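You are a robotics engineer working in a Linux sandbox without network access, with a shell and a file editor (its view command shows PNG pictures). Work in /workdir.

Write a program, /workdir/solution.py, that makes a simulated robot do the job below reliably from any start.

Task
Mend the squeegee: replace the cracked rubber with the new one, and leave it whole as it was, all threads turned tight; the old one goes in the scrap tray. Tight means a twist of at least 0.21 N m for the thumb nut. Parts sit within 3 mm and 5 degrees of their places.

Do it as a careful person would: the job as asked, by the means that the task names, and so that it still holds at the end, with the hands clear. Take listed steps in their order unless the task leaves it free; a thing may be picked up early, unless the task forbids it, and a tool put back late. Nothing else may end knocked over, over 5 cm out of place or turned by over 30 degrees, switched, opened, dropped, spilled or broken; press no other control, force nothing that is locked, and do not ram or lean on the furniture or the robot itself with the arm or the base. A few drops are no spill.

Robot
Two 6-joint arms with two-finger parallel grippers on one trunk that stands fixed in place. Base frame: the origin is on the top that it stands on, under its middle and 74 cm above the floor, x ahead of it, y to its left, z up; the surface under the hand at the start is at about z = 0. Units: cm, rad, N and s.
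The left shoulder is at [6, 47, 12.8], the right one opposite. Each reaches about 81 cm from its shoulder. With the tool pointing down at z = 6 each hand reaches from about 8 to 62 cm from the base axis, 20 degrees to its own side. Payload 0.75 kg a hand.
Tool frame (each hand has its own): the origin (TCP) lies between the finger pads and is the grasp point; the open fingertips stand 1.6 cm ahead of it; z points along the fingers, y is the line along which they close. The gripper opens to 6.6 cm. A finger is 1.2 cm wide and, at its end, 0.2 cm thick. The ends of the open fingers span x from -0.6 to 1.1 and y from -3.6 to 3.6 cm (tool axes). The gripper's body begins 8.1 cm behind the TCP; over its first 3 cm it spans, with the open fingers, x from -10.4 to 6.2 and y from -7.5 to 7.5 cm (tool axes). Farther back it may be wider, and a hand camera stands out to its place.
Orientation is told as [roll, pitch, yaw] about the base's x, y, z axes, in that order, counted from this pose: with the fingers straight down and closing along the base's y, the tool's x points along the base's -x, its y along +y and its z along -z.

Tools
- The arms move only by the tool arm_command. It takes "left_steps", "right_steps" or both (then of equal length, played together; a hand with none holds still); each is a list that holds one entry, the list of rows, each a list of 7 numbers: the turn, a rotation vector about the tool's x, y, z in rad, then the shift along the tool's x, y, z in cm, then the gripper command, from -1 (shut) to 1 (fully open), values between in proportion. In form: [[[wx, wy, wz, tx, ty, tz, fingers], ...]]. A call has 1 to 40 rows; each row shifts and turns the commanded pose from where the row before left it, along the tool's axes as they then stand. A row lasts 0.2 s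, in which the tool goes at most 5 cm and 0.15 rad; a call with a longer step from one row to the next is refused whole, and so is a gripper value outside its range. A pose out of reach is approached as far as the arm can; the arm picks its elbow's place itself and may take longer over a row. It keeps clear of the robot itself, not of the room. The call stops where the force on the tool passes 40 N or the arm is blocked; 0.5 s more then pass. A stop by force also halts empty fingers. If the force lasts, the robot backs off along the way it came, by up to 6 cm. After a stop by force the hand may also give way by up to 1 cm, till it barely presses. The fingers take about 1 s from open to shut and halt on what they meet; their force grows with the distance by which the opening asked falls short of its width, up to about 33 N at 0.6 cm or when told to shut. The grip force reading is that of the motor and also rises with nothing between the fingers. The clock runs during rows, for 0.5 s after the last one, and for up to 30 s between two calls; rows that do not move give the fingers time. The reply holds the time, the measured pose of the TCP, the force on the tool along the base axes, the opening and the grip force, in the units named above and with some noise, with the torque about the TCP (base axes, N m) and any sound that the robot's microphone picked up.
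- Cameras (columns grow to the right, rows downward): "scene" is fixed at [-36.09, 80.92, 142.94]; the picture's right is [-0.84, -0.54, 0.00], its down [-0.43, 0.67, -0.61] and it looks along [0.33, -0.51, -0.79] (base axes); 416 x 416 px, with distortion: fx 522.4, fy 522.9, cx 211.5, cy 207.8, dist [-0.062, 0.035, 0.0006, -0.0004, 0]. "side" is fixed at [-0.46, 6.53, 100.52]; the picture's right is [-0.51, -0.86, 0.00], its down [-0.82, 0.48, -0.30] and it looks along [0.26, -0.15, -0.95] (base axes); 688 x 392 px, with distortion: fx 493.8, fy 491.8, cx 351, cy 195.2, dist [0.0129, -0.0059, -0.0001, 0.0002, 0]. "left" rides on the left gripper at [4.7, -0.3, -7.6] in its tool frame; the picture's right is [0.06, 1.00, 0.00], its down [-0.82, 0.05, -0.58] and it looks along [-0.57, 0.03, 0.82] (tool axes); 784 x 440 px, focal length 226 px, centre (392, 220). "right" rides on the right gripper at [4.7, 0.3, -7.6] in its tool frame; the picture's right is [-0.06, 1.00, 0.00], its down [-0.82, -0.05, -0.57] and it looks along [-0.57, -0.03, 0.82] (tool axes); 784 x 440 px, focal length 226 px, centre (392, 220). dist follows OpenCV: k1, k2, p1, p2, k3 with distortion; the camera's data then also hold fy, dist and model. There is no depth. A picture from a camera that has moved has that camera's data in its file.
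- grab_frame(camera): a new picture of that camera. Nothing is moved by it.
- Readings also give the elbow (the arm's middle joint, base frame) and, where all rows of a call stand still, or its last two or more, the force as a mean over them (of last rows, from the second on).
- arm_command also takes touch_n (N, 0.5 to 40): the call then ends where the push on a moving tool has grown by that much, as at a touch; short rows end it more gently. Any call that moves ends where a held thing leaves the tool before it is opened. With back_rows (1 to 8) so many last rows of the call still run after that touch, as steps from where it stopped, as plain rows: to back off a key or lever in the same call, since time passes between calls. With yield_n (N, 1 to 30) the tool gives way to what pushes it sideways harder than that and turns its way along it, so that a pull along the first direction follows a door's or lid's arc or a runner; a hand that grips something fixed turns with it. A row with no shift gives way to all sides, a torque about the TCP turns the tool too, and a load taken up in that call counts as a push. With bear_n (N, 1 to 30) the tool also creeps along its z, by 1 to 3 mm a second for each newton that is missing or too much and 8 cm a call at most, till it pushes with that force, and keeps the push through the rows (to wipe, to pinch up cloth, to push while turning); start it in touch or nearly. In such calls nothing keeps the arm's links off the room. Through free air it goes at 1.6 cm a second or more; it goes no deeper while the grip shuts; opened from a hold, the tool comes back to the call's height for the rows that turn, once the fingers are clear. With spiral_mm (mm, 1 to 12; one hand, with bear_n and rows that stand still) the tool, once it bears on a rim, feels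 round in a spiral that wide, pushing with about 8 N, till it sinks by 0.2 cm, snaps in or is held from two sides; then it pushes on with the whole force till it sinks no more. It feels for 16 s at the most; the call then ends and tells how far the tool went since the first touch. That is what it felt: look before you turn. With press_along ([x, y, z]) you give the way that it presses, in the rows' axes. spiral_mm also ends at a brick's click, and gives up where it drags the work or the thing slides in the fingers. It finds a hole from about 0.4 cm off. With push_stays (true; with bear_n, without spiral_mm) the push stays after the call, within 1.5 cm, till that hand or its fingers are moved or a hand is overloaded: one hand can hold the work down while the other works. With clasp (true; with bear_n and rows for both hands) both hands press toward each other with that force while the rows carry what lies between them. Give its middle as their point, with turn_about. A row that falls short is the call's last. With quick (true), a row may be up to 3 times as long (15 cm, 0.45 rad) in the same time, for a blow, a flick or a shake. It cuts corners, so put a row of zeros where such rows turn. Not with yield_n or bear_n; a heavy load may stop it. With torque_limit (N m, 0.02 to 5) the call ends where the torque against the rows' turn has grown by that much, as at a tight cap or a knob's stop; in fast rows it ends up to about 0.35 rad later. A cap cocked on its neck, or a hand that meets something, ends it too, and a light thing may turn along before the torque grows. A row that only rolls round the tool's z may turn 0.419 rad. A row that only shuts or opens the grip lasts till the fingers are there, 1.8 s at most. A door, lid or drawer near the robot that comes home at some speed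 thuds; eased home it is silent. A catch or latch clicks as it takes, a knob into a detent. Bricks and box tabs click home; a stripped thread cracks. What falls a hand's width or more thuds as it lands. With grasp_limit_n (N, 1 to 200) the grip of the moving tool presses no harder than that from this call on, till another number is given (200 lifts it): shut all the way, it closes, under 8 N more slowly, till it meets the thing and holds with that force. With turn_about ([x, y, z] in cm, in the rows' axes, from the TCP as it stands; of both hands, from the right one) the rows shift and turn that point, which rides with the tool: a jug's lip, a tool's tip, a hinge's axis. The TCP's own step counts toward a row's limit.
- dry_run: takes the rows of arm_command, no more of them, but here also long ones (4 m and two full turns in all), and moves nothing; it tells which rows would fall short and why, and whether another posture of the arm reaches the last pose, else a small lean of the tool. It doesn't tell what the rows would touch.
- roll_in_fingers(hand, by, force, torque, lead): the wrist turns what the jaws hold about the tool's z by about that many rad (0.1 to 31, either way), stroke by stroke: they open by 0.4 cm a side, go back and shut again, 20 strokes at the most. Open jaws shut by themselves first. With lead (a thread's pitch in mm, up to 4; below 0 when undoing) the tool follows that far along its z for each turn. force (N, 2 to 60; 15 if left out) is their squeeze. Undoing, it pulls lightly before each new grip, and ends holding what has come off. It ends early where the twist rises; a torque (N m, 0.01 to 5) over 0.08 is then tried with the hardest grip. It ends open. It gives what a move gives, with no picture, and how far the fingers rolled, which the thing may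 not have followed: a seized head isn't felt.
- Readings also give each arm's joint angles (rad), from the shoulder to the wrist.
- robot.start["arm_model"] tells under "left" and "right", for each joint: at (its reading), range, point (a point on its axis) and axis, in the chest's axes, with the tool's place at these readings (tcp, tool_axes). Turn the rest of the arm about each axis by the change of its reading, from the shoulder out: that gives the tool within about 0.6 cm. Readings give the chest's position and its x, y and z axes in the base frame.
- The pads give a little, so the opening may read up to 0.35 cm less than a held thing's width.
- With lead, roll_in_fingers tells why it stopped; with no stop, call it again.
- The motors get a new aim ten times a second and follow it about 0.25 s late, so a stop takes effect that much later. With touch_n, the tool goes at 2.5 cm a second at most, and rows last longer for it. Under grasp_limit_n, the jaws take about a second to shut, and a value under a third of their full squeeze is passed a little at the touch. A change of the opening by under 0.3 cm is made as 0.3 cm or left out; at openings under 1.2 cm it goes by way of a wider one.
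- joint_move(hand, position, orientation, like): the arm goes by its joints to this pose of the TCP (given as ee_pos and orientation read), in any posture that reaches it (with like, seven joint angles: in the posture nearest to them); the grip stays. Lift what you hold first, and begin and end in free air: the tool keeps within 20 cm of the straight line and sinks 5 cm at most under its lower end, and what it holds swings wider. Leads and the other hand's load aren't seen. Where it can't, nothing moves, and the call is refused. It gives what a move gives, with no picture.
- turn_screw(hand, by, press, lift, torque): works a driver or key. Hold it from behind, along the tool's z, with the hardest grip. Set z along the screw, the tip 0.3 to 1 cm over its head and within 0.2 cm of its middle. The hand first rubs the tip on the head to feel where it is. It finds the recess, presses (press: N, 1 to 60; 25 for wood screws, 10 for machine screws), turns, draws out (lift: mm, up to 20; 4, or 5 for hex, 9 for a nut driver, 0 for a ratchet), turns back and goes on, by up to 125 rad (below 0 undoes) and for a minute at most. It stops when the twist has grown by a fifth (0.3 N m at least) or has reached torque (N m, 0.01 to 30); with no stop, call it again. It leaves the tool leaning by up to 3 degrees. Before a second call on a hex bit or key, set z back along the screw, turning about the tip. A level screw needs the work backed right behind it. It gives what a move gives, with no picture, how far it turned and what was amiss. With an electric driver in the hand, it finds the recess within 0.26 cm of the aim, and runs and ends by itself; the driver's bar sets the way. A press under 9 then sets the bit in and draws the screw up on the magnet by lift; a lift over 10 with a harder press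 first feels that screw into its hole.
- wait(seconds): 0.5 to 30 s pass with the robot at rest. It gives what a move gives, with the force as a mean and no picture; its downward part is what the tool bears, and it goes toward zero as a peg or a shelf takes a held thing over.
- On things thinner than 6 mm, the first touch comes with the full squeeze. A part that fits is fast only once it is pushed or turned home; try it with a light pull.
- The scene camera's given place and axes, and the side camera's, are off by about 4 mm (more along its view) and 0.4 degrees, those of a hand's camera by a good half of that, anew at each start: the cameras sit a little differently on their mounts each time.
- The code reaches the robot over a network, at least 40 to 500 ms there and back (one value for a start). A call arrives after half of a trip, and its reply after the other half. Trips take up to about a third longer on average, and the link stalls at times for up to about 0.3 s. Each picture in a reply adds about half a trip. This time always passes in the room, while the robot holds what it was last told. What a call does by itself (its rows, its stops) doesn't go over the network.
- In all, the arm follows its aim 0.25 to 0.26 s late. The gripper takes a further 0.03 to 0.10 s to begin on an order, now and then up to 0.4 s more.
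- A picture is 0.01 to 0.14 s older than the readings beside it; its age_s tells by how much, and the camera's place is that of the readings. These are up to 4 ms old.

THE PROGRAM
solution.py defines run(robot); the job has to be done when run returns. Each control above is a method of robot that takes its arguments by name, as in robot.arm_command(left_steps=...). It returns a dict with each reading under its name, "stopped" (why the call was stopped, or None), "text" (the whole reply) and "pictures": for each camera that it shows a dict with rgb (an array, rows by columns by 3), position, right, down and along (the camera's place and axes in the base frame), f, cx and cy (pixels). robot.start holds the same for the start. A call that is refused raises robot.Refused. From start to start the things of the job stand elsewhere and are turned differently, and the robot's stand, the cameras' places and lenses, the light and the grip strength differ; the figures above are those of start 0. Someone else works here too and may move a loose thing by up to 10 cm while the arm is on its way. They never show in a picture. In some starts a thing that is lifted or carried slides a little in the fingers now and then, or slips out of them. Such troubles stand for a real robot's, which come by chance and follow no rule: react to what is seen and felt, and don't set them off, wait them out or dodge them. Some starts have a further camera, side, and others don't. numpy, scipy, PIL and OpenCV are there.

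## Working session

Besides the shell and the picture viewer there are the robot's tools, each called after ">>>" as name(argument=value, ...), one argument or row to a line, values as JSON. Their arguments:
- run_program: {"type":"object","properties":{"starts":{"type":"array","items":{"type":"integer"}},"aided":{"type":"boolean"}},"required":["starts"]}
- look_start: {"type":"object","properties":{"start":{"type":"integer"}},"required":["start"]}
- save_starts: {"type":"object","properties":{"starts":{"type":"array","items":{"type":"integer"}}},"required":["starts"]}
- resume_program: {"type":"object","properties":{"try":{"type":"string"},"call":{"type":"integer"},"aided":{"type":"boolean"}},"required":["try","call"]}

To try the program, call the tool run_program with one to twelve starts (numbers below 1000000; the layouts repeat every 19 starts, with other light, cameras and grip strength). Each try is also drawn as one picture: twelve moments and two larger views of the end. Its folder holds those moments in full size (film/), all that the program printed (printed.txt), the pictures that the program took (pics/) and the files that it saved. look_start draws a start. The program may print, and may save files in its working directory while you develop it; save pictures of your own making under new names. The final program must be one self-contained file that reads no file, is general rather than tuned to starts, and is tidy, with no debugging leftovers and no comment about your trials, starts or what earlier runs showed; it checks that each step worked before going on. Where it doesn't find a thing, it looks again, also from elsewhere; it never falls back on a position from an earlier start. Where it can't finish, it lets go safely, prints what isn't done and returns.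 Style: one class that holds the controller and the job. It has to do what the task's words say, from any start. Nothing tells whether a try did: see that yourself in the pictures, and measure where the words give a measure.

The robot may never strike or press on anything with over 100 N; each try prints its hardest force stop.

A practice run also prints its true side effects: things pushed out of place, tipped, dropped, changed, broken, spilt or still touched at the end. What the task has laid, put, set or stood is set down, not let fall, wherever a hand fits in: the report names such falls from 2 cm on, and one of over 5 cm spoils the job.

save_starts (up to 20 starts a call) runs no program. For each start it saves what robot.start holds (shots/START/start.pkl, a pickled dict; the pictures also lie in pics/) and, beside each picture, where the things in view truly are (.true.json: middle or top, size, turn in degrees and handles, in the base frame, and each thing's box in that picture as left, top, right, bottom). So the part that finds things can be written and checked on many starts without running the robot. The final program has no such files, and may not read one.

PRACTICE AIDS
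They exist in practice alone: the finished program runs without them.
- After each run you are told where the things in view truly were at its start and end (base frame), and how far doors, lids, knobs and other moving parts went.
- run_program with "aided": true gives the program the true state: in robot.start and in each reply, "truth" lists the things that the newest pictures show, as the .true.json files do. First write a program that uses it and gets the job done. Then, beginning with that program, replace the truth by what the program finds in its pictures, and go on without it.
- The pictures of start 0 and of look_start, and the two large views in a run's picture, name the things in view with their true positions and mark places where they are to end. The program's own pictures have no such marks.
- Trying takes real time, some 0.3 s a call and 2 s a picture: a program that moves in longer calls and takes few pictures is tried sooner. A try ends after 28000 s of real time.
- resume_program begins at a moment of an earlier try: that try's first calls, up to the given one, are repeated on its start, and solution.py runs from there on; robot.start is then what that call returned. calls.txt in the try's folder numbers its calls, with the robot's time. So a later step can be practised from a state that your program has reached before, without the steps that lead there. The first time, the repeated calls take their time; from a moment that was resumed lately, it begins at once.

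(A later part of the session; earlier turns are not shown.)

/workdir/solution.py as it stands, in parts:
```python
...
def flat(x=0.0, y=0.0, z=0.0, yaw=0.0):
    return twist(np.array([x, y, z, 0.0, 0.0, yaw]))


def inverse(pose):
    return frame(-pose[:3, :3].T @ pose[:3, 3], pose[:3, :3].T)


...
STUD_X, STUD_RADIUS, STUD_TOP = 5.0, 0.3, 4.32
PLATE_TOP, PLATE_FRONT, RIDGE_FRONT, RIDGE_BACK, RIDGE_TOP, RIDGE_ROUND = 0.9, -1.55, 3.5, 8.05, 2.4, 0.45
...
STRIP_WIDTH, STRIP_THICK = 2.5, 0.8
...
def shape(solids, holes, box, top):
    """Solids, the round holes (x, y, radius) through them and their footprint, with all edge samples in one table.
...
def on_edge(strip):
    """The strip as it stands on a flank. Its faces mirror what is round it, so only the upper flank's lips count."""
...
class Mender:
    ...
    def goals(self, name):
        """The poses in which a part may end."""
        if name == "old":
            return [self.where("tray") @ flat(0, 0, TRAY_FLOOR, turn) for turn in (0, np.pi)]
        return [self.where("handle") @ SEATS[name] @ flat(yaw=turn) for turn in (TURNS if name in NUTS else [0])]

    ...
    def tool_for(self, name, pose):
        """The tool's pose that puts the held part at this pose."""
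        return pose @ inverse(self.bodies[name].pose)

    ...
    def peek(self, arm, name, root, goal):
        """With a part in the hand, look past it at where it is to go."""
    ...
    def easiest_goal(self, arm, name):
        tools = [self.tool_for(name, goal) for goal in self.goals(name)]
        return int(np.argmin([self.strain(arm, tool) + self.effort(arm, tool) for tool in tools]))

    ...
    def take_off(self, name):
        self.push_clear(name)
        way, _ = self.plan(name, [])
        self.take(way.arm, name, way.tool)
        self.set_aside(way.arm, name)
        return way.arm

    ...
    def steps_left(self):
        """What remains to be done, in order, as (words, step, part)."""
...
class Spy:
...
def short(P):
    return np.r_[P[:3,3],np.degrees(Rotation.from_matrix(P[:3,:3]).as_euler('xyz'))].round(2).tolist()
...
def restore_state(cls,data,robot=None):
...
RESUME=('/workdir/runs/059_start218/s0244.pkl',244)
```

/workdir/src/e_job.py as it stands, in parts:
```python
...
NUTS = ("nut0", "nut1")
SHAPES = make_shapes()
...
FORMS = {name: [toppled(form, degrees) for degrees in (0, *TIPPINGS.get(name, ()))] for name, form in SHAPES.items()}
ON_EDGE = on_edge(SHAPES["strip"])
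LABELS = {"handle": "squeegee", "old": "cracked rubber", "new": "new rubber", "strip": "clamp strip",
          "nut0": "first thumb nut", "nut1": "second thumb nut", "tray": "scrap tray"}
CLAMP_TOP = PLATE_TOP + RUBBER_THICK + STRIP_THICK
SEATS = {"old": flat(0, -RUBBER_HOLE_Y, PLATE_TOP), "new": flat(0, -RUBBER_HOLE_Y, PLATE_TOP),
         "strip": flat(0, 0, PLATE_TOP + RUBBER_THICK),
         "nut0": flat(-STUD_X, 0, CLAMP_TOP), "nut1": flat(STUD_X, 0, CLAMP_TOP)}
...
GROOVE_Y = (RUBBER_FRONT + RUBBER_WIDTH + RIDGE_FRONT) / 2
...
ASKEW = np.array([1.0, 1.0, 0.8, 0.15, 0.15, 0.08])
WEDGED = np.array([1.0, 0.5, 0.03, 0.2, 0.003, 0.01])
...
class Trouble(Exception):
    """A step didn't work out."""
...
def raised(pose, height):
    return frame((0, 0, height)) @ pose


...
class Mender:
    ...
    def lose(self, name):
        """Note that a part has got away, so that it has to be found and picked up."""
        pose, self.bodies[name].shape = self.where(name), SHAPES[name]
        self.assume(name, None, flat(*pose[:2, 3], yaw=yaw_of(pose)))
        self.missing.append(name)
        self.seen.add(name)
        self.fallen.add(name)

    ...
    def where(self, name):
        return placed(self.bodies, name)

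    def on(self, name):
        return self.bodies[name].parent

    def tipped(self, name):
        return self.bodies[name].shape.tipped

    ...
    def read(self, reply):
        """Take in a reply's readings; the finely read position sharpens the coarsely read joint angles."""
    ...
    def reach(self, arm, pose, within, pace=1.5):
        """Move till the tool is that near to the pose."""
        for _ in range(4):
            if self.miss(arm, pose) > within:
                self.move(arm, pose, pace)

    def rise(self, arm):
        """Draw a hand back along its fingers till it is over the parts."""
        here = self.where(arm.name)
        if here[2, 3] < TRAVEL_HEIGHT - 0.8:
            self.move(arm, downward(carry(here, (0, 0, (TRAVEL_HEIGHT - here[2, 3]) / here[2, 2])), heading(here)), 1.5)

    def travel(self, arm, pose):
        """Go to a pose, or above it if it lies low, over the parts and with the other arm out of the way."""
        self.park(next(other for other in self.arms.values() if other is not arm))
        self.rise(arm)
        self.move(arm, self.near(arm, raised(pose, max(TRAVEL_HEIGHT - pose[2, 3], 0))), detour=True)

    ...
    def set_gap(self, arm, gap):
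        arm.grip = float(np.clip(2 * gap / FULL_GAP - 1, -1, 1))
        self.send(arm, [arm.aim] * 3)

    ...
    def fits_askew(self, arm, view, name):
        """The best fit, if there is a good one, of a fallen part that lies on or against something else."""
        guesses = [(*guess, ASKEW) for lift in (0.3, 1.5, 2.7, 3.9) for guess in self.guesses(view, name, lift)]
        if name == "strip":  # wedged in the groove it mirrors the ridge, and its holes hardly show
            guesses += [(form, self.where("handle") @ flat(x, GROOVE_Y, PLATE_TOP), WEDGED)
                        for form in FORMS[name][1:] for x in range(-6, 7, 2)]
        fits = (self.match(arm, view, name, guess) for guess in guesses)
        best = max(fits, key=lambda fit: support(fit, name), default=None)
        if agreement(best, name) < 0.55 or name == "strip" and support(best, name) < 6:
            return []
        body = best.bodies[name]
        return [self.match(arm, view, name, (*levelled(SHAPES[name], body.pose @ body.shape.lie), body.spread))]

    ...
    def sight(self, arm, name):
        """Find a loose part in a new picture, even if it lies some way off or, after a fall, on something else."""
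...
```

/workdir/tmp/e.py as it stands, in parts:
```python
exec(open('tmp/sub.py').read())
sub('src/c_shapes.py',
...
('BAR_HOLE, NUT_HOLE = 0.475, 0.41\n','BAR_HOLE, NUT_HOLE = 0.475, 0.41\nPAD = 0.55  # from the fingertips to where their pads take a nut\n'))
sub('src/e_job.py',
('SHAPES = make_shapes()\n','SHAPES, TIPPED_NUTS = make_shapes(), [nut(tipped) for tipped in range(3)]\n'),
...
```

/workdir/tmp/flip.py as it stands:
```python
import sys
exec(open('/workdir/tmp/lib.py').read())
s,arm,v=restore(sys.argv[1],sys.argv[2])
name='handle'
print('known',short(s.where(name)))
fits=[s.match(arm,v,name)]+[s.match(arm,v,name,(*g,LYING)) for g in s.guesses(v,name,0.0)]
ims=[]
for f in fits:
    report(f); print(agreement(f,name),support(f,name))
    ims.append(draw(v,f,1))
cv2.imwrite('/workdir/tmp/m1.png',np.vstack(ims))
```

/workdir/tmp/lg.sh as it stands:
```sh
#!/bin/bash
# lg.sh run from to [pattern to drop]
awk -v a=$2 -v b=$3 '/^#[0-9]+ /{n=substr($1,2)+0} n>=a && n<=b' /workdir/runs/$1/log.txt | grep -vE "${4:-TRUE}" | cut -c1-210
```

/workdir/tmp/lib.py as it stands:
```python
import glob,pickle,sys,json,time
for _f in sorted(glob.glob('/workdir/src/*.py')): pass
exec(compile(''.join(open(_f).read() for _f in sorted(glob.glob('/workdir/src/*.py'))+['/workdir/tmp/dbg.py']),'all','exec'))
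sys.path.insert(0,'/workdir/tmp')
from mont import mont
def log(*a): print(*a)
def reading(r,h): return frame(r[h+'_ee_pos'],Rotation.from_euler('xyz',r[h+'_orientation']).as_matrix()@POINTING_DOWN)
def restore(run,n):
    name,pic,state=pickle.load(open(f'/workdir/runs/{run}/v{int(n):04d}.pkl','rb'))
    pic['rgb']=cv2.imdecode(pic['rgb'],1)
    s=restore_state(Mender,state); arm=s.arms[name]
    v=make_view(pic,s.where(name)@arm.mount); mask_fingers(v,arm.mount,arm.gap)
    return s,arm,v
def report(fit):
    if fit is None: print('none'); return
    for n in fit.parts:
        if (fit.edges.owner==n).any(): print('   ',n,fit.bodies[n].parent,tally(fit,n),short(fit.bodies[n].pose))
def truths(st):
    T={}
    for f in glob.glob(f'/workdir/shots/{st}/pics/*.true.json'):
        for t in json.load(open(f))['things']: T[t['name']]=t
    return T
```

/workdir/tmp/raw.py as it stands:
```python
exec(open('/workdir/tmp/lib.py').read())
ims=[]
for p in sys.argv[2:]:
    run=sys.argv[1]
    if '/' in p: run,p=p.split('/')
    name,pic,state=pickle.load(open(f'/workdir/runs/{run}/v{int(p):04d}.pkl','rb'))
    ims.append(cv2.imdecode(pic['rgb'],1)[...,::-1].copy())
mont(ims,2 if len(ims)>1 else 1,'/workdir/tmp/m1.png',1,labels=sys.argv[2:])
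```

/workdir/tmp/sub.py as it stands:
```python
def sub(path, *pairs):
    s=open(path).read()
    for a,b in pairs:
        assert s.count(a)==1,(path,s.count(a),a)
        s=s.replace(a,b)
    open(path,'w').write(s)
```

```bash
cd /workdir && python - <<'EOF'
exec(open('tmp/sub.py').read())
sub('src/e_job.py',
('''ON_EDGE = on_edge(SHAPES["strip"])
''','''ON_EDGE = on_edge(SHAPES["strip"])
ON_STUDS = shape(SHAPES["strip"].solids, [], SHAPES["strip"].box, STRIP_THICK)  # the strip with its holes filled
'''),
('''        if name == "strip":  # wedged in the groove it mirrors the ridge, and its holes hardly show
            guesses += [(form, self.where("handle") @ flat(x, GROOVE_Y, PLATE_TOP), WEDGED)
                        for form in FORMS[name][1:] for x in range(-6, 7, 2)]
''','''        if name == "strip":  # its holes hardly show if it is wedged in the groove or has fallen onto the studs
            guesses += [(form, self.where("handle") @ flat(x, GROOVE_Y, PLATE_TOP), WEDGED)
                        for form in FORMS[name][1:] for x in range(-6, 7, 2)]
            guesses += [(ON_STUDS, raised(self.where("handle"), z), ASKEW)
                        for z in np.linspace(SEATS[name][2, 3], STUD_TOP, 3)]
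'''))
EOF
cat > tmp/drop3.py <<'EOF'

class Dropper(Debug):
    def slip_on(s,arm,name):
        if not hasattr(s,'rng'): s.rng=np.random.default_rng(int(abs(s.robot.start['left_ee_pos'][0]*1000+s.robot.start['right_ee_pos'][1]*77))+SEED); s.left=dict(DROPS)
        r=s.rng
        if s.left.get(name,0)<=0: return super().slip_on(arm,name)
        s.left[name]-=1
        goal=s.goals(name)[s.easiest_goal(arm,name)]
        s.peek(arm,name,'handle',goal); goal=s.goals(name)[s.easiest_goal(arm,name)]
        size=r.choice([.15,.35,.7])
        at=raised(goal,r.uniform(4.7,6.8)-goal[2,3])@flat(r.normal()*size,r.normal()*size,0,r.normal()*size/8)
        end=s.tool_for(name,at)
        s.travel(arm,end); s.reach(arm,end,.2)
        log('=== DROP',name,s.robot.n,short(inverse(goal)@at))
        s.set_gap(arm,arm.gap+1.1); s.rise(arm); s.set_gap(arm,1.1); s.lose(name)
        raise Trouble('harness drop')
    def settle(s,name):
        super().settle(name); log('=== SETTLE',name,s.on(name),s.tipped(name),short(inverse(s.where('handle'))@s.where(name)))
        if s.on(name)=='handle' and getattr(s,'left',{}).get(name,0)>0 and name not in NUTS: s.take_off(name)
    def run(s):
        global_tried=0
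        super().run()
def run(robot):
    if RESUME: restore_state(Dropper,open(RESUME[0],'rb').read(),Spy(robot,RESUME[1])).run()
    else: Dropper(Spy(robot)).run()
EOF
cat > tmp/mkdrop3.sh <<'EOF'
#!/bin/bash
cd /workdir; tmp/mk.sh d $2 $3; cat tmp/drop3.py >> solution.py; echo "SEED,DROPS=0,dict($1)" >> solution.py
sed -i 's/print(f"Trouble: {trouble}.")/pass/; s/tried.count(self.steps_left()\[0\]) < 10/tried.count(self.steps_left()[0]) < 25/' solution.py
EOF
chmod +x tmp/mkdrop3.sh
python - <<'EOF'
exec(open('/workdir/tmp/lib.py').read())
for n in (209,212):
    s,arm,v=restore('059_start221',n)
    s.view_from=lambda arm:v
    print(s.sight(arm,'strip'),s.tipped('strip'),short(inverse(s.where('handle'))@s.where('strip'))); s.settle('strip'); print(s.on('strip'))
EOF
tmp/mkdrop3.sh "new=2,strip=4,nut0=2,nut1=1"
```

```text
True 0 [0.17, 0.26, 1.65, 4.13, -0.44, 0.85]
handle
True 0 [0.01, 0.14, 1.96, 2.39, 0.92, 1.05]
handle
```

>>> run_program(
  starts=[228,229,230,231,232,233],
)

```text
start 228: the program ran to its end; ended at 1938 s after 1142 calls; force stops 0; side effects: none; picture: runs/061_start228/film.png
truly, at the start (base frame, cm): squeegee handle middle [28.7, -7.6, 2.2], turned -112.0 degrees; new rubber middle [24.9, -29.3, 0.5], turned -131.0 degrees; clamp strip middle [25.7, -6.5, 2.2], turned -112.0 degrees; thumb nut middle [27.5, -1.8, 3.3], turned -112.0 degrees; thumb nut middle [23.8, -11.1, 3.3], turned -112.0 degrees; cracked rubber middle [24.4, -5.9, 1.4], turned -112.0 degrees; scrap top [32.6, 21.9, 0.4], turned -79.0 degrees; scrap tray middle [32.6, 21.9, 1.3], turned -79.0 degrees; squeegee leaflet middle [54.8, -5.0, 13.3], turned -85.0 degrees
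truly, at the end (base frame, cm): squeegee handle middle [28.5, -7.8, 2.2], turned -111.0 degrees; new rubber middle [24.2, -6.0, 1.3], turned 69.0 degrees; clamp strip middle [25.5, -6.6, 2.2], turned -111.0 degrees; thumb nut middle [27.3, -1.9, 3.3], turned -43.0 degrees; thumb nut middle [23.7, -11.2, 3.3], turned 86.0 degrees; cracked rubber middle [32.1, 22.0, 0.9], turned -80.0 degrees; scrap top [32.3, 21.8, 0.4], turned -80.0 degrees; scrap tray middle [32.3, 21.8, 1.3], turned -80.0 degrees
The squeegee is mended.

start 229: the program ran to its end; ended at 2174 s after 1257 calls; force stops 0; side effects: none; picture: runs/061_start229/film.png
truly, at the start (base frame, cm): squeegee handle middle [25.0, 4.3, 2.2], turned -81.0 degrees; new rubber middle [34.4, -32.1, 0.5], turned 105.0 degrees; clamp strip middle [21.8, 3.8, 2.2], turned -81.0 degrees; thumb nut middle [21.0, 8.8, 3.3], turned -81.0 degrees; thumb nut middle [22.5, -1.1, 3.3], turned -81.0 degrees; cracked rubber middle [20.4, 3.6, 1.4], turned -81.0 degrees; scrap top [28.9, 31.5, 0.4], turned -96.0 degrees; scrap tray middle [28.9, 31.5, 1.3], turned -96.0 degrees; squeegee leaflet middle [58.5, 7.9, 13.3], turned -78.0 degrees
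truly, at the end (base frame, cm): squeegee handle middle [24.1, 3.9, 2.2], turned -94.0 degrees; new rubber middle [19.5, 4.2, 1.3], turned 86.0 degrees; clamp strip middle [20.9, 4.0, 2.2], turned -94.0 degrees; thumb nut middle [21.2, 9.1, 3.3], turned -37.0 degrees; thumb nut middle [20.5, -0.9, 3.3], turned 96.0 degrees; cracked rubber middle [28.8, 31.3, 0.9], turned -96.0 degrees; scrap top [28.9, 31.5, 0.4], turned -96.0 degrees; scrap tray middle [28.9, 31.5, 1.3], turned -96.0 degrees
The squeegee is mended.

start 230: the program ran to its end; ended at 1906 s after 961 calls; force stops 0; side effects: none; picture: runs/061_start230/film.png
truly, at the start (base frame, cm): squeegee handle middle [37.0, 1.9, 2.2], turned -8.0 degrees; new rubber middle [27.0, -29.7, 0.5], turned -25.0 degrees; clamp strip middle [36.6, -1.3, 2.2], turned -8.0 degrees; thumb nut middle [31.6, -0.6, 3.3], turned -8.0 degrees; thumb nut middle [41.5, -2.0, 3.3], turned -8.0 degrees; cracked rubber middle [36.4, -2.7, 1.4], turned -8.0 degrees; scrap top [43.6, 22.4, 0.4], turned -90.0 degrees; scrap tray middle [43.6, 22.4, 1.3], turned -90.0 degrees; squeegee leaflet middle [62.9, -2.3, 13.3], turned -96.0 degrees
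truly, at the end (base frame, cm): squeegee handle middle [38.0, 2.5, 2.2], turned -17.0 degrees; new rubber middle [36.7, -1.9, 1.3], turned -16.0 degrees; clamp strip middle [37.1, -0.6, 2.2], turned -16.0 degrees; thumb nut middle [32.3, 0.9, 3.3], turned -56.0 degrees; thumb nut middle [50.2, -2.3, 0.8], turned -180.0 degrees; cracked rubber middle [43.6, 22.1, 0.9], turned 90.0 degrees; scrap top [43.5, 22.4, 0.4], turned -90.0 degrees; scrap tray middle [43.5, 22.4, 1.3], turned -90.0 degrees
Not done: fit the second thumb nut; screw down the second thumb nut; tighten again the first thumb nut; tighten again the second thumb nut; check the squeegee; check the scrap tray.

start 231: the program ran to its end; ended at 1548 s after 904 calls; force stops 0; side effects: none; picture: runs/061_start231/film.png
truly, at the start (base frame, cm): squeegee handle middle [11.9, -18.2, 2.2], turned -83.0 degrees; new rubber middle [30.6, -6.8, 0.5], turned -164.0 degrees; clamp strip middle [8.7, -18.5, 2.2], turned -83.0 degrees; thumb nut middle [8.1, -13.6, 3.3], turned -83.0 degrees; thumb nut middle [9.2, -23.5, 3.3], turned -83.0 degrees; cracked rubber middle [7.3, -18.7, 1.4], turned -83.0 degrees; scrap top [15.4, 17.4, 0.4], turned -81.0 degrees; lid middle [57.0, 79.0, 8.1], turned -80.0 degrees; squeegee leaflet middle [53.4, -9.2, 13.3], turned -89.0 degrees; empty brown ink tub middle [57.0, 79.0, 4.1], turned -80.0 degrees
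truly, at the end (base frame, cm): squeegee handle middle [13.9, -12.5, 2.2], turned -90.0 degrees; new rubber middle [9.3, -12.6, 1.3], turned -90.0 degrees; clamp strip middle [10.6, -12.5, 2.2], turned -90.0 degrees; thumb nut middle [10.6, -7.5, 3.3], turned -97.0 degrees; thumb nut middle [10.6, -17.5, 3.3], turned -151.0 degrees; cracked rubber middle [15.5, 17.4, 0.9], turned -81.0 degrees; scrap top [15.4, 17.4, 0.4], turned -81.0 degrees; scrap tray middle [15.4, 17.4, 1.3], turned -81.0 degrees; lid middle [57.0, 79.0, 8.1], turned -80.0 degrees
The squeegee is mended.

start 232: the program ran to its end; ended at 1959 s after 1038 calls; force stops 1, the hardest at 41 N; side effects: none; picture: runs/061_start232/film.png
truly, at the start (base frame, cm): squeegee handle middle [35.1, 3.7, 2.2], turned -55.0 degrees; new rubber middle [26.5, -24.7, 0.5], turned 129.0 degrees; clamp strip middle [32.5, 1.9, 2.2], turned -55.0 degrees; thumb nut middle [29.6, 5.9, 3.3], turned -55.0 degrees; thumb nut middle [35.4, -2.2, 3.3], turned -55.0 degrees; cracked rubber middle [31.3, 1.0, 1.4], turned -55.0 degrees; scrap top [32.0, 29.3, 0.4], turned -110.0 degrees; scrap tray middle [32.0, 29.3, 1.3], turned -110.0 degrees; squeegee leaflet middle [56.8, 8.8, 13.3], turned -89.0 degrees
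truly, at the end (base frame, cm): squeegee handle middle [38.6, 3.5, 2.2], turned -79.0 degrees; new rubber middle [34.0, 2.6, 1.3], turned 101.0 degrees; clamp strip middle [35.3, 2.9, 2.2], turned -79.0 degrees; thumb nut middle [34.4, 7.7, 3.3], turned 49.0 degrees; thumb nut middle [36.4, -2.1, 3.3], turned -123.0 degrees; cracked rubber middle [31.9, 29.2, 0.9], turned -110.0 degrees; scrap top [32.0, 29.3, 0.4], turned -110.0 degrees; scrap tray middle [32.0, 29.3, 1.3], turned -110.0 degrees
The squeegee is mended.

start 233: the program ran to its end; ended at 1170 s after 770 calls; force stops 0; side effects: none; picture: runs/061_start233/film.png
truly, at the start (base frame, cm): squeegee handle middle [15.0, -23.1, 2.2], turned -98.0 degrees; new rubber middle [32.0, -24.3, 0.5], turned -47.0 degrees; clamp strip middle [11.8, -22.7, 2.2], turned -98.0 degrees; thumb nut middle [12.5, -17.7, 3.3], turned -98.0 degrees; thumb nut middle [11.1, -27.6, 3.3], turned -98.0 degrees; cracked rubber middle [10.4, -22.5, 1.4], turned -98.0 degrees; scrap top [24.2, -0.5, 0.4], turned 17.0 degrees; lid middle [62.0, 79.0, 8.1], turned -80.0 degrees
truly, at the end (base frame, cm): squeegee handle middle [16.0, -22.2, 2.2], turned -98.0 degrees; new rubber middle [11.5, -21.5, 1.4], turned 82.0 degrees; clamp strip middle [12.7, -21.8, 2.2], turned -98.0 degrees; thumb nut middle [13.2, -19.3, 3.4], turned -13.0 degrees; thumb nut middle [26.0, -35.8, 0.8], turned 6.0 degrees; cracked rubber middle [24.3, -0.3, 0.9], turned -163.0 degrees; scrap top [24.4, -0.3, 0.4], turned 17.0 degrees
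Not done: screw down the first thumb nut; fit the second thumb nut; screw down the second thumb nut; tighten again the first thumb nut; tighten again the second thumb nut; check the squeegee; check the scrap tray.
```

```bash
cd /workdir && for s in 230 233; do echo "--- $s"; grep -E "^(=== |== (find|turn_over|unscrew|take_off|deliver|screw_down|inspect)|!!)" runs/061_start$s/log.txt | cut -c1-120 | tail -42; done
```

```text
--- 230
== deliver nut1 @876
!! TROUBLE in approach a place is out of the right arm's reach
== deliver nut1 @880
!! TROUBLE in approach a place is out of the right arm's reach
== deliver nut1 @884
!! TROUBLE in approach a place is out of the right arm's reach
== deliver nut1 @888
!! TROUBLE in approach a place is out of the right arm's reach
== deliver nut1 @892
!! TROUBLE in approach a place is out of the right arm's reach
== deliver nut1 @896
!! TROUBLE in approach a place is out of the right arm's reach
== deliver nut1 @900
!! TROUBLE in approach a place is out of the right arm's reach
== deliver nut1 @904
!! TROUBLE in approach a place is out of the right arm's reach
== deliver nut1 @908
!! TROUBLE in approach a place is out of the right arm's reach
== deliver nut1 @912
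!! TROUBLE in approach a place is out of the right arm's reach
== deliver nut1 @916
!! TROUBLE in approach a place is out of the right arm's reach
== deliver nut1 @920
!! TROUBLE in approach a place is out of the right arm's reach
== deliver nut1 @924
!! TROUBLE in approach a place is out of the right arm's reach
== deliver nut1 @928
!! TROUBLE in approach a place is out of the right arm's reach
== deliver nut1 @932
!! TROUBLE in approach a place is out of the right arm's reach
== deliver nut1 @936
!! TROUBLE in approach a place is out of the right arm's reach
== deliver nut1 @940
!! TROUBLE in approach a place is out of the right arm's reach
== deliver nut1 @944
!! TROUBLE in approach a place is out of the right arm's reach
== deliver nut1 @948
!! TROUBLE in approach a place is out of the right arm's reach
== deliver nut1 @952
!! TROUBLE in approach a place is out of the right arm's reach
== deliver nut1 @956
!! TROUBLE in approach a place is out of the right arm's reach
--- 233
== screw_down nut0 @648
!! TROUBLE in approach the first thumb nut doesn't show where it should be
== screw_down nut0 @654
!! TROUBLE in approach the first thumb nut doesn't show where it should be
== screw_down nut0 @660
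!! TROUBLE in approach the first thumb nut doesn't show where it should be
== screw_down nut0 @665
!! TROUBLE in approach the first thumb nut doesn't show where it should be
== screw_down nut0 @671
!! TROUBLE in approach the first thumb nut doesn't show where it should be
== screw_down nut0 @677
!! TROUBLE in approach the first thumb nut doesn't show where it should be
== screw_down nut0 @683
!! TROUBLE in approach the first thumb nut doesn't show where it should be
== screw_down nut0 @689
!! TROUBLE in approach the first thumb nut doesn't show where it should be
== screw_down nut0 @695
!! TROUBLE in approach the first thumb nut doesn't show where it should be
== screw_down nut0 @701
!! TROUBLE in approach the first thumb nut doesn't show where it should be
== screw_down nut0 @707
!! TROUBLE in approach the first thumb nut doesn't show where it should be
== screw_down nut0 @713
!! TROUBLE in approach the first thumb nut doesn't show where it should be
== screw_down nut0 @719
!! TROUBLE in approach the first thumb nut doesn't show where it should be
== screw_down nut0 @725
!! TROUBLE in approach the first thumb nut doesn't show where it should be
== screw_down nut0 @731
!! TROUBLE in approach the first thumb nut doesn't show where it should be
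== screw_down nut0 @736
!! TROUBLE in approach the first thumb nut doesn't show where it should be
== screw_down nut0 @742
!! TROUBLE in approach the first thumb nut doesn't show where it should be
== screw_down nut0 @747
!! TROUBLE in approach the first thumb nut doesn't show where it should be
== screw_down nut0 @752
!! TROUBLE in approach the first thumb nut doesn't show where it should be
== screw_down nut0 @758
!! TROUBLE in approach the first thumb nut doesn't show where it should be
== screw_down nut0 @763
!! TROUBLE in approach the first thumb nut doesn't show where it should be
```

```bash
cd /workdir && for s in 230 233; do echo "--- $s"; grep -E "^(=== |== (find|turn_over|unscrew|take_off|deliver|screw_down|inspect)|!!)" runs/061_start$s/log.txt | cut -c1-120 | awk '/DROP nut/{p=1} p' | head -24; done
```

```text
--- 230
=== DROP nut0 531 [-0.32, 0.43, 2.44, 0.0, 0.0, 0.99]
!! TROUBLE in deliver harness drop
== find nut0 @534
=== SETTLE nut0 None 118.29948993316516 [-4.04, 2.92, 0.85, 1.26, -1.23, 83.67]
== turn_over nut0 @538
== take_off nut0 @538
!! TROUBLE in approach the first thumb nut has been moved
== turn_over nut0 @541
== take_off nut0 @541
!! TROUBLE in approach the first thumb nut has been moved
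== turn_over nut0 @544
== take_off nut0 @544
!! TROUBLE in approach the first thumb nut has been moved
== turn_over nut0 @547
== take_off nut0 @547
!! TROUBLE in approach the first thumb nut has been moved
== turn_over nut0 @550
== take_off nut0 @550
!! TROUBLE in take_off the left arm was stopped (stopped in row 3 (left hand): the held thing left the tool; the command
== find nut0 @562
=== SETTLE nut0 None 63.35694648910144 [-4.39, 1.66, -0.15, 1.99, 3.0, 76.88]
== turn_over nut0 @565
== take_off nut0 @565
!! TROUBLE in approach the first thumb nut has been moved
--- 233
=== DROP nut0 550 [0.06, -0.03, 2.74, 0.0, 0.0, 0.1]
!! TROUBLE in deliver harness drop
== find nut0 @553
=== SETTLE nut0 None 0 [-12.18, -3.09, 0.0, -0.02, -0.0, 179.45]
== deliver nut0 @556
=== DROP nut0 575 [0.12, 0.17, 3.73, 0.0, 0.0, -2.79]
!! TROUBLE in deliver harness drop
== find nut0 @577
=== SETTLE nut0 None 0 [-11.67, 2.24, 0.0, 0.0, -0.02, 87.83]
== deliver nut0 @580
!! TROUBLE in deliver the right arm was stopped (stopped in row 7 (right hand): the held thing left the tool; the comman
== find nut0 @592
=== SETTLE nut0 None 0 [-11.38, 2.32, 0.01, -0.01, -0.01, -174.41]
== deliver nut0 @595
== screw_down nut0 @626
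!! TROUBLE in approach the first thumb nut doesn't show where it should be
== screw_down nut0 @631
!! TROUBLE in approach the first thumb nut doesn't show where it should be
== screw_down nut0 @636
!! TROUBLE in approach the first thumb nut doesn't show where it should be
== screw_down nut0 @642
!! TROUBLE in approach the first thumb nut doesn't show where it should be
== screw_down nut0 @648
!! TROUBLE in approach the first thumb nut doesn't show where it should be
```

```bash
cd /workdir && tmp/lg.sh 061_start233 606 631 | cut -c1-170 | grep -v "^     to" | head -90
```

```text
#606 grab right
   fit right  {'nut0': '0/0+49/51'} tool [ 0.  0.  0.  0. -0.  0.]
       nut0 right [0.02, -0.0, 2.52, -179.96, -0.82, -180.0]
== slip_on right nut0 @606
== peek right nut0 handle .. @606
#607 grab right
#608 t=961.2 r 5  pos [16.47, -10.45, 8.71] q6 -0.218 F [1.4, 5.0, 0.6] Tz 0.01 gap 2.69 32.9   
#609 t=963.1 r 7  pos [13.06, -18.68, 9.5] q6 -0.084 F [-0.8, -1.8, -1.1] Tz 0.02 gap 2.69 33.2   
#610 grab right
   fit right  {'nut0': '0/0+50/51'} tool [ 0.  0.  0.  0.  0. -0.]
       nut0 right [0.03, -0.01, 2.56, 179.88, -1.59, -180.0]
== sight right handle @610
#611 grab right
   fit handle  {'handle': '36/36+1/1', 'new': '33/57+2/2', 'strip': '50/51+1/1', 'nut0': '0/0+51/51'} tool [ 0.03 -0.   -0.04 -0.    0.   -0.  ]
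   fit handle guess0 {'handle': '36/36+0/0', 'new': '57/58+0/0', 'strip': '49/50+0/13', 'nut0': '0/0+51/51'} tool [-0.05  0.01 -0.1  -0.   -0.    0.  ]
   fit handle guess0 {'handle': '29/29+0/16', 'new': '36/68+0/0', 'strip': '0/60+4/13', 'nut0': '0/0+51/51'} tool [ 0.02  0.01 -0.02 -0.   -0.    0.  ]
       handle None [12.49, -24.09, -0.0, 0.01, -0.0, -98.15]
       new handle [0.0, -1.36, 0.88, 0.02, -0.06, 0.07]
       strip handle [0.0, -0.05, 1.81, 0.01, 0.03, 0.18]
       nut0 right [0.02, -0.01, 2.56, 179.87, -1.51, -180.0] on handle [-5.46, -0.14, 7.14, -0.13, 0.07, -179.53]
   -> True
#612 t=965.8 r 5  pos [13.05, -19.11, 8.4] q6 -0.082 F [0.1, 3.4, -2.1] Tz 0.02 gap 2.69 33.2   
#613 t=967.3 r 5  pos [13.24, -19.33, 7.56] q6 -0.096 F [-0.4, -2.6, -0.6] Tz 0.04 gap 2.69 33.2   
#614 t=968.9 r 5  pos [13.21, -19.1, 7.46] q6 -0.091 F [1.4, 4.1, -2.4] Tz 0.05 gap 2.69 33.0   
#615 grab right
   fit handle  {'handle': '33/33+0/0', 'new': '40/50+0/0', 'strip': '44/44+0/8', 'nut0': '0/0+46/51'} tool [0.01 0.   0.02 0.   0.   0.  ]
       handle None [12.49, -24.15, -0.0, 0.01, -0.0, -98.06]
       new handle [0.0, -1.3, 0.89, 0.01, -0.01, 0.01]
       strip handle [-0.0, -0.02, 1.81, 0.01, 0.02, 0.1]
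       nut0 right [0.01, -0.01, 2.57, 179.67, -1.25, -179.99] on handle [-5.14, 0.06, 5.04, -0.23, -0.32, 179.97]
#616 t=970.9 r 5  pos [13.14, -19.16, 7.06] q6 -0.091 F [1.5, 3.0, -1.8] Tz -0.04 gap 2.69 32.5   
#617 grab right
   fit handle  {'handle': '31/32+0/0', 'new': '34/49+0/1', 'strip': '43/44+3/4', 'nut0': '0/0+46/51'} tool [ 0.01  0.01 -0.02 -0.    0.    0.  ]
       handle None [12.5, -24.08, -0.0, 0.01, -0.0, -98.06]
       new handle [-0.0, -1.33, 0.89, 0.01, -0.03, -0.05]
       strip handle [-0.0, -0.03, 1.81, 0.01, 0.03, 0.1]
       nut0 right [0.02, -0.0, 2.57, 179.81, -1.51, -180.0] on handle [-4.96, -0.01, 4.66, 0.16, 0.39, 179.89]
== sinks right nut0 .. @617
#618 t=973.3 r 8  pos [13.09, -19.2, 6.15] q6 -0.089 F [0.1, 0.9, -2.1] Tz 0.04 gap 2.69 33.1   
#619 grab right
   fit handle  {'handle': '31/31+0/2', 'new': '34/48+0/2', 'strip': '47/47+1/8', 'nut0': '0/0+46/51'} tool [ 0.   -0.   -0.01 -0.    0.    0.  ]
       handle None [12.47, -24.09, -0.0, 0.01, 0.0, -97.95]
       new handle [-0.0, -1.32, 0.88, 0.02, -0.01, -0.16]
       strip handle [0.0, -0.03, 1.82, 0.01, 0.04, 0.05]
       nut0 right [-0.01, -0.0, 2.58, 179.75, -1.06, -180.0] on handle [-4.97, -0.01, 3.75, -0.03, -0.57, 179.81]
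#620 t=975.4 r 6  pos [13.16, -19.16, 5.85] q6 -0.096 F [0.2, -0.1, -1.8] Tz -0.04 gap 2.69 32.7   
#621 grab right
   fit handle  {'handle': '30/30+0/2', 'new': '42/47+0/2', 'strip': '48/48+1/8', 'nut0': '0/0+47/51'} tool [ 0.01  0.01  0.01 -0.    0.    0.  ]
       handle None [12.47, -24.09, -0.0, 0.01, 0.0, -98.01]
       new handle [-0.0, -1.32, 0.89, 0.02, -0.04, -0.13]
       strip handle [-0.0, -0.02, 1.82, 0.01, 0.06, 0.07]
       nut0 right [0.01, -0.01, 2.57, 179.75, -1.3, -180.0] on handle [-4.98, 0.04, 3.44, -0.13, -0.03, -179.66]
   -> True
#622 t=977.2 r 5  pos [13.18, -19.26, 5.61] q6 -0.096 F [-0.5, 3.1, -3.1] Tz -0.02 gap 2.69 32.8   
#623 t=978.1 r 2  pos [13.22, -19.25, 5.61] q6 -0.098 F [-0.3, 1.8, -2.5] Tz 0.0 gap 2.69 32.9   
#624 t=979.5 r 3  pos [13.22, -19.26, 5.61] q6 -0.099 F [0.6, 3.5, -2.0] Tz 0.04 gap 3.88 0.0   
#625 t=981.2 r 6  pos [13.17, -19.42, 8.77] q6 -0.096 F [-0.7, 1.0, 0.0] Tz 0.03 gap 3.88 0.0   
#626 grab right
   fit handle  {'handle': '34/34+0/7', 'new': '44/55+0/5', 'strip': '56/56+2/8', 'nut0': '0/0+75/77'} tool [-0.08 -0.03 -0.11  0.   -0.   -0.  ]
       handle None [12.59, -24.23, -0.0, 0.0, -0.0, -98.17]
       new handle [0.0, -1.4, 0.89, 0.01, -0.02, 0.24]
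       strip handle [0.01, -0.09, 1.82, 0.02, 0.05, 0.38]
       nut0 handle [-5.0, 0.01, 2.88, -0.02, -0.02, 0.0]
== screw_down nut0 @626
== stroke_range nut0 @626
   -> ['right', np.float64(-2.85), np.float64(2.85)]
== approach right nut0 4.193518982573084 @626
#627 t=982.6 r 3  pos [13.18, -19.42, 8.78] q6 -0.096 F [-0.8, 1.4, -0.7] Tz -0.02 gap 3.88 0.1   
#628 t=988.1 r 24  pos [15.27, -23.28, 12.74] q6 -2.824 F [1.0, 0.1, -1.2] Tz 0.02 gap 3.88 0.0   
== sight right handle @628
#629 grab right
   fit handle  {'handle': '40/42+6/48', 'new': '92/106+0/23', 'strip': '88/106+0/29', 'nut0': '0/0+80/80'} tool [ 0.06  0.04  0.07 -0.01  0.   -0.  ]
   fit handle guess0 {'handle': '36/37+12/20', 'new': '109/110+19/20', 'strip': '95/107+28/28', 'nut0': '0/0+14/80'} tool [-0.03  0.01  0.12 -0.   -0.   -0.  ]
   fit handle guess0 {'handle': '46/46+12/57', 'new': '43/44+0/2', 'strip': '2/78+1/13', 'nut0': '0/0+3/57'} tool [ 0.02 -0.04 -0.05  0.    0.   -0.  ]
       handle None [12.76, -21.86, 0.0, -0.01, 0.0, -98.11]
       new handle [-0.08, -1.33, 0.9, -0.01, -0.0, 0.09]
       strip handle [0.09, -0.05, 1.8, -0.08, -0.04, 0.32]
       nut0 handle [-5.0, -0.0, 3.18, 0.01, -0.0, -0.0]
   -> True
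#630 t=990.7 r 6  pos [13.51, -16.9, 8.68] q6 -2.824 F [-0.4, -1.3, 0.9] Tz 0.0 gap 3.88 0.0   
#631 grab right
   fit handle  {'handle': '35/36+27/37', 'new': '58/58+27/29', 'strip': '57/71+23/25', 'nut0': '0/0+9/77'} tool [ 0.02  0.    0.03 -0.    0.   -0.  ]
!! TROUBLE in approach the first thumb nut doesn't show where it should be
== recover @631
== screw_down nut0 @631
== stroke_range nut0 @631
   -> ['right', np.float64(-2.85), np.float64(2.85)]
== approach right nut0 4.207328262546707 @631
```

```bash
cd /workdir && grep -E "^(=== |== (find|turn_over|unscrew|take_off|deliver|screw_down|inspect)|!!|   -> \[)" runs/061_start230/log.txt | cut -c1-120 | awk '/DROP nut/{p=1} p' | sed -n 24,75p
```

```text
!! TROUBLE in approach the first thumb nut has been moved
== turn_over nut0 @568
== take_off nut0 @568
   -> [28.0, 33.0, 0.0, 0.0, 0.0, 57.4]
== deliver nut0 @616
=== DROP nut0 636 [-0.04, -0.38, 3.13, 0.0, 0.0, -1.06]
!! TROUBLE in deliver harness drop
== find nut0 @639
=== SETTLE nut0 None 90 [-6.78, -12.9, -0.17, 0.13, -0.42, -165.45]
== turn_over nut0 @642
== take_off nut0 @642
   -> [31.0, -24.0, 0.0, 0.0, 0.0, 133.08]
== deliver nut0 @689
== screw_down nut0 @730
   -> ['left', np.float64(-2.85), np.float64(2.85)]
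== deliver nut1 @838
=== DROP nut1 858 [0.39, -0.22, 3.32, 0.0, 0.0, 3.85]
!! TROUBLE in deliver harness drop
== find nut1 @860
=== SETTLE nut1 None 0 [13.02, 2.05, 0.01, 0.0, -0.04, 61.79]
== deliver nut1 @863
!! TROUBLE in approach a place is out of the right arm's reach
== deliver nut1 @868
!! TROUBLE in approach a place is out of the right arm's reach
== deliver nut1 @872
!! TROUBLE in approach a place is out of the right arm's reach
== deliver nut1 @876
!! TROUBLE in approach a place is out of the right arm's reach
== deliver nut1 @880
!! TROUBLE in approach a place is out of the right arm's reach
== deliver nut1 @884
!! TROUBLE in approach a place is out of the right arm's reach
== deliver nut1 @888
!! TROUBLE in approach a place is out of the right arm's reach
== deliver nut1 @892
!! TROUBLE in approach a place is out of the right arm's reach
== deliver nut1 @896
!! TROUBLE in approach a place is out of the right arm's reach
== deliver nut1 @900
!! TROUBLE in approach a place is out of the right arm's reach
== deliver nut1 @904
!! TROUBLE in approach a place is out of the right arm's reach
== deliver nut1 @908
!! TROUBLE in approach a place is out of the right arm's reach
== deliver nut1 @912
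!! TROUBLE in approach a place is out of the right arm's reach
== deliver nut1 @916
!! TROUBLE in approach a place is out of the right arm's reach
== deliver nut1 @920
!! TROUBLE in approach a place is out of the right arm's reach
== deliver nut1 @924
!! TROUBLE in approach a place is out of the right arm's reach
```

```bash
cd /workdir && grep -nE "^#[0-9]+ grab|^       handle None" runs/061_start233/log.txt | grep -B1 "handle None" | grep -v "^--" | paste - - | awk '{print $1,$6,$7,$8,$11}' | tail -60 | head -24; python tmp/raw.py 061_start233 568 611 615 626 629 631
```

```text
389:#179 None [12.55, -21.77, 0.02,
434:#197 None [12.61, -21.67, 0.01,
446:#200 None [12.61, -21.65, 0.0,
453:#202 None [12.6, -21.67, 0.01,
501:#221 None [12.57, -21.66, 0.0,
512:#224 None [12.56, -21.68, 0.0,
518:#226 None [12.56, -21.67, 0.0,
612:#261 None [12.55, -21.56, 0.03,
750:#310 None [12.51, -21.59, 0.03,
912:#359 None [12.56, -21.63, 0.02,
923:#362 None [12.58, -21.63, 0.01,
933:#366 None [12.59, -21.64, 0.01,
940:#368 None [12.58, -21.63, 0.01,
946:#370 None [12.56, -21.63, 0.01,
957:#375 None [12.58, -21.56, 0.02,
1006:#393 None [12.61, -21.61, 0.01,
1096:#417 None [12.61, -21.66, 0.01,
1169:#439 None [12.62, -21.64, 0.01,
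1353:#486 None [12.66, -21.61, -0.01,
1448:#512 None [12.68, -21.63, -0.01,
1460:#515 None [12.71, -21.64, -0.01,
1469:#518 None [12.74, -21.62, -0.01,
1478:#521 None [12.76, -21.59, -0.01,
1485:#523 None [12.77, -21.57, -0.01,Traceback (most recent call last):
  File "/workdir/tmp/raw.py", line 6, in <module>
    name,pic,state=pickle.load(open(f'/workdir/runs/{run}/v{int(p):04d}.pkl','rb'))
                               ~~~~^^^^^^^^^^^^^^^^^^^^^^^^^^^^^^^^^^^^^^^^^^^^^^^
FileNotFoundError: [Errno 2] No such file or directory: '/workdir/runs/061_start233/v0568.pkl'
```

View /workdir/tmp/m1.png

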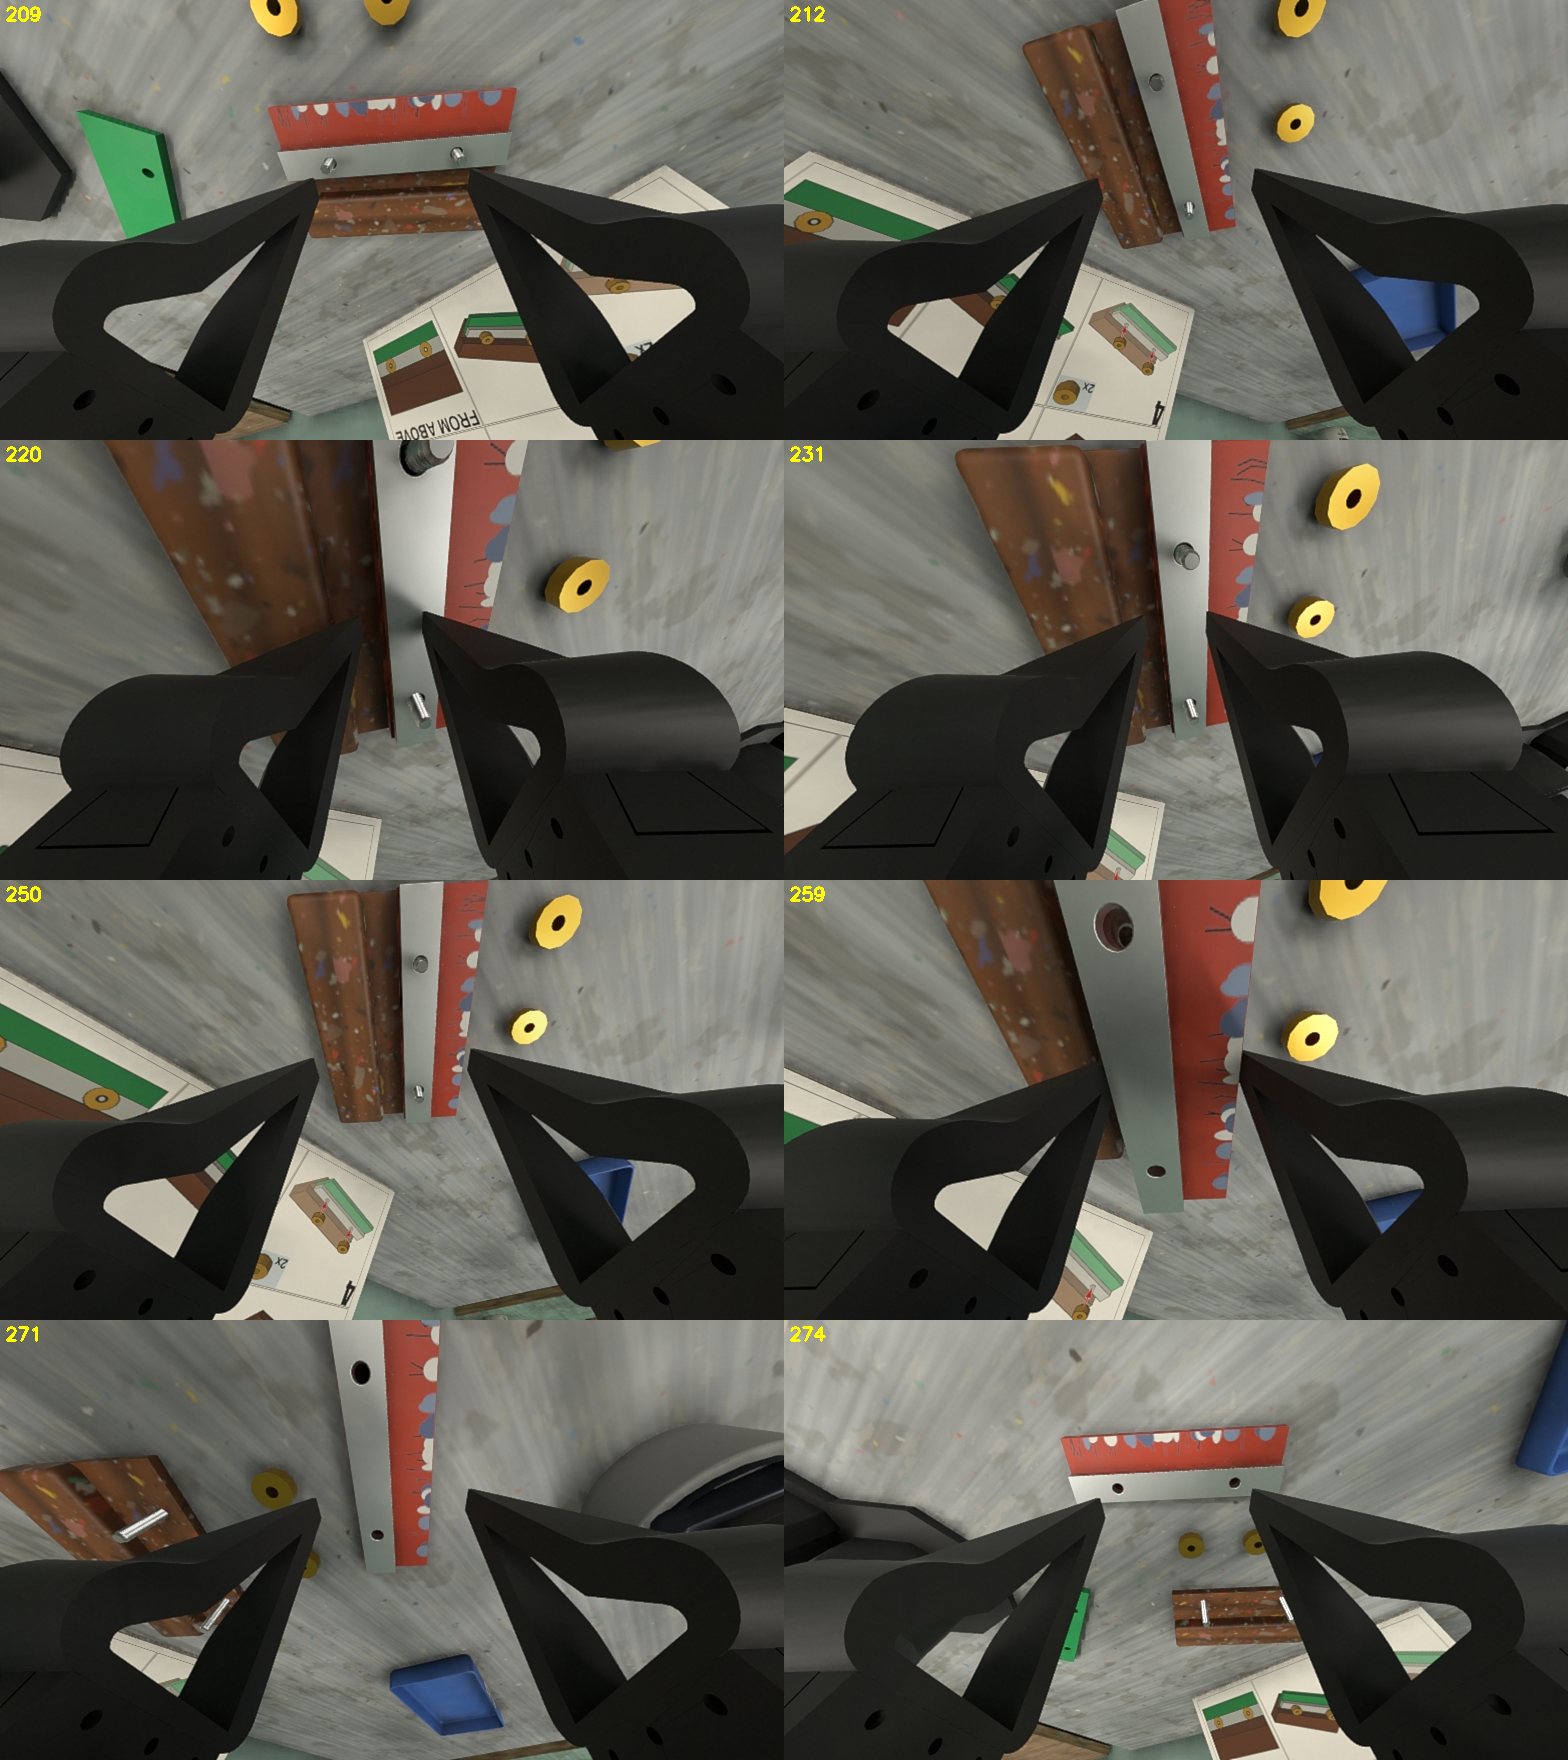

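```bash
cd /workdir && python tmp/flip.py 061_start233 611 && python - <<'EOF'
import cv2
im=cv2.imread('/workdir/tmp/m1.png'); cv2.imwrite('/workdir/tmp/m2.png',im[:880])
EOF
```

```text
known [12.84, -21.83, -0.0, -0.01, -0.01, -97.83]
    handle None 36/36+1/1 [12.83, -21.81, -0.0, -0.01, -0.01, -97.92]
    new handle 33/57+2/2 [-0.03, -1.33, 0.89, 0.01, 0.01, -0.04]
    strip handle 50/51+1/1 [0.02, -0.04, 1.81, 0.01, -0.01, 0.13]
    nut0 right 0/0+51/51 [0.03, -0.01, 2.56, 179.89, -1.6, -180.0]
0.8263888888888888 10.900818118294982
    handle None 36/36+0/0 [12.49, -24.09, -0.0, 0.01, -0.0, -98.15]
    new handle 57/58+0/0 [0.0, -1.36, 0.88, 0.02, -0.06, 0.07]
    strip handle 49/50+0/13 [0.0, -0.05, 1.81, 0.01, 0.03, 0.18]
    nut0 right 0/0+51/51 [0.02, -0.01, 2.56, 179.87, -1.51, -180.0]
0.9861111111111112 13.699493378485224
    handle None 29/29+0/16 [16.55, -24.3, -0.0, -0.0, 0.0, 81.93]
    new handle 36/68+0/0 [0.0, -1.4, 0.9, -0.0, -0.0, -0.01]
    strip handle 0/60+4/13 [0.0, 0.03, 1.8, -0.0, 0.0, 0.21]
    nut0 right 0/0+51/51 [0.02, -0.01, 2.56, 179.87, -1.51, -180.0]
0.13793103448275862 1.5109587793245962
```

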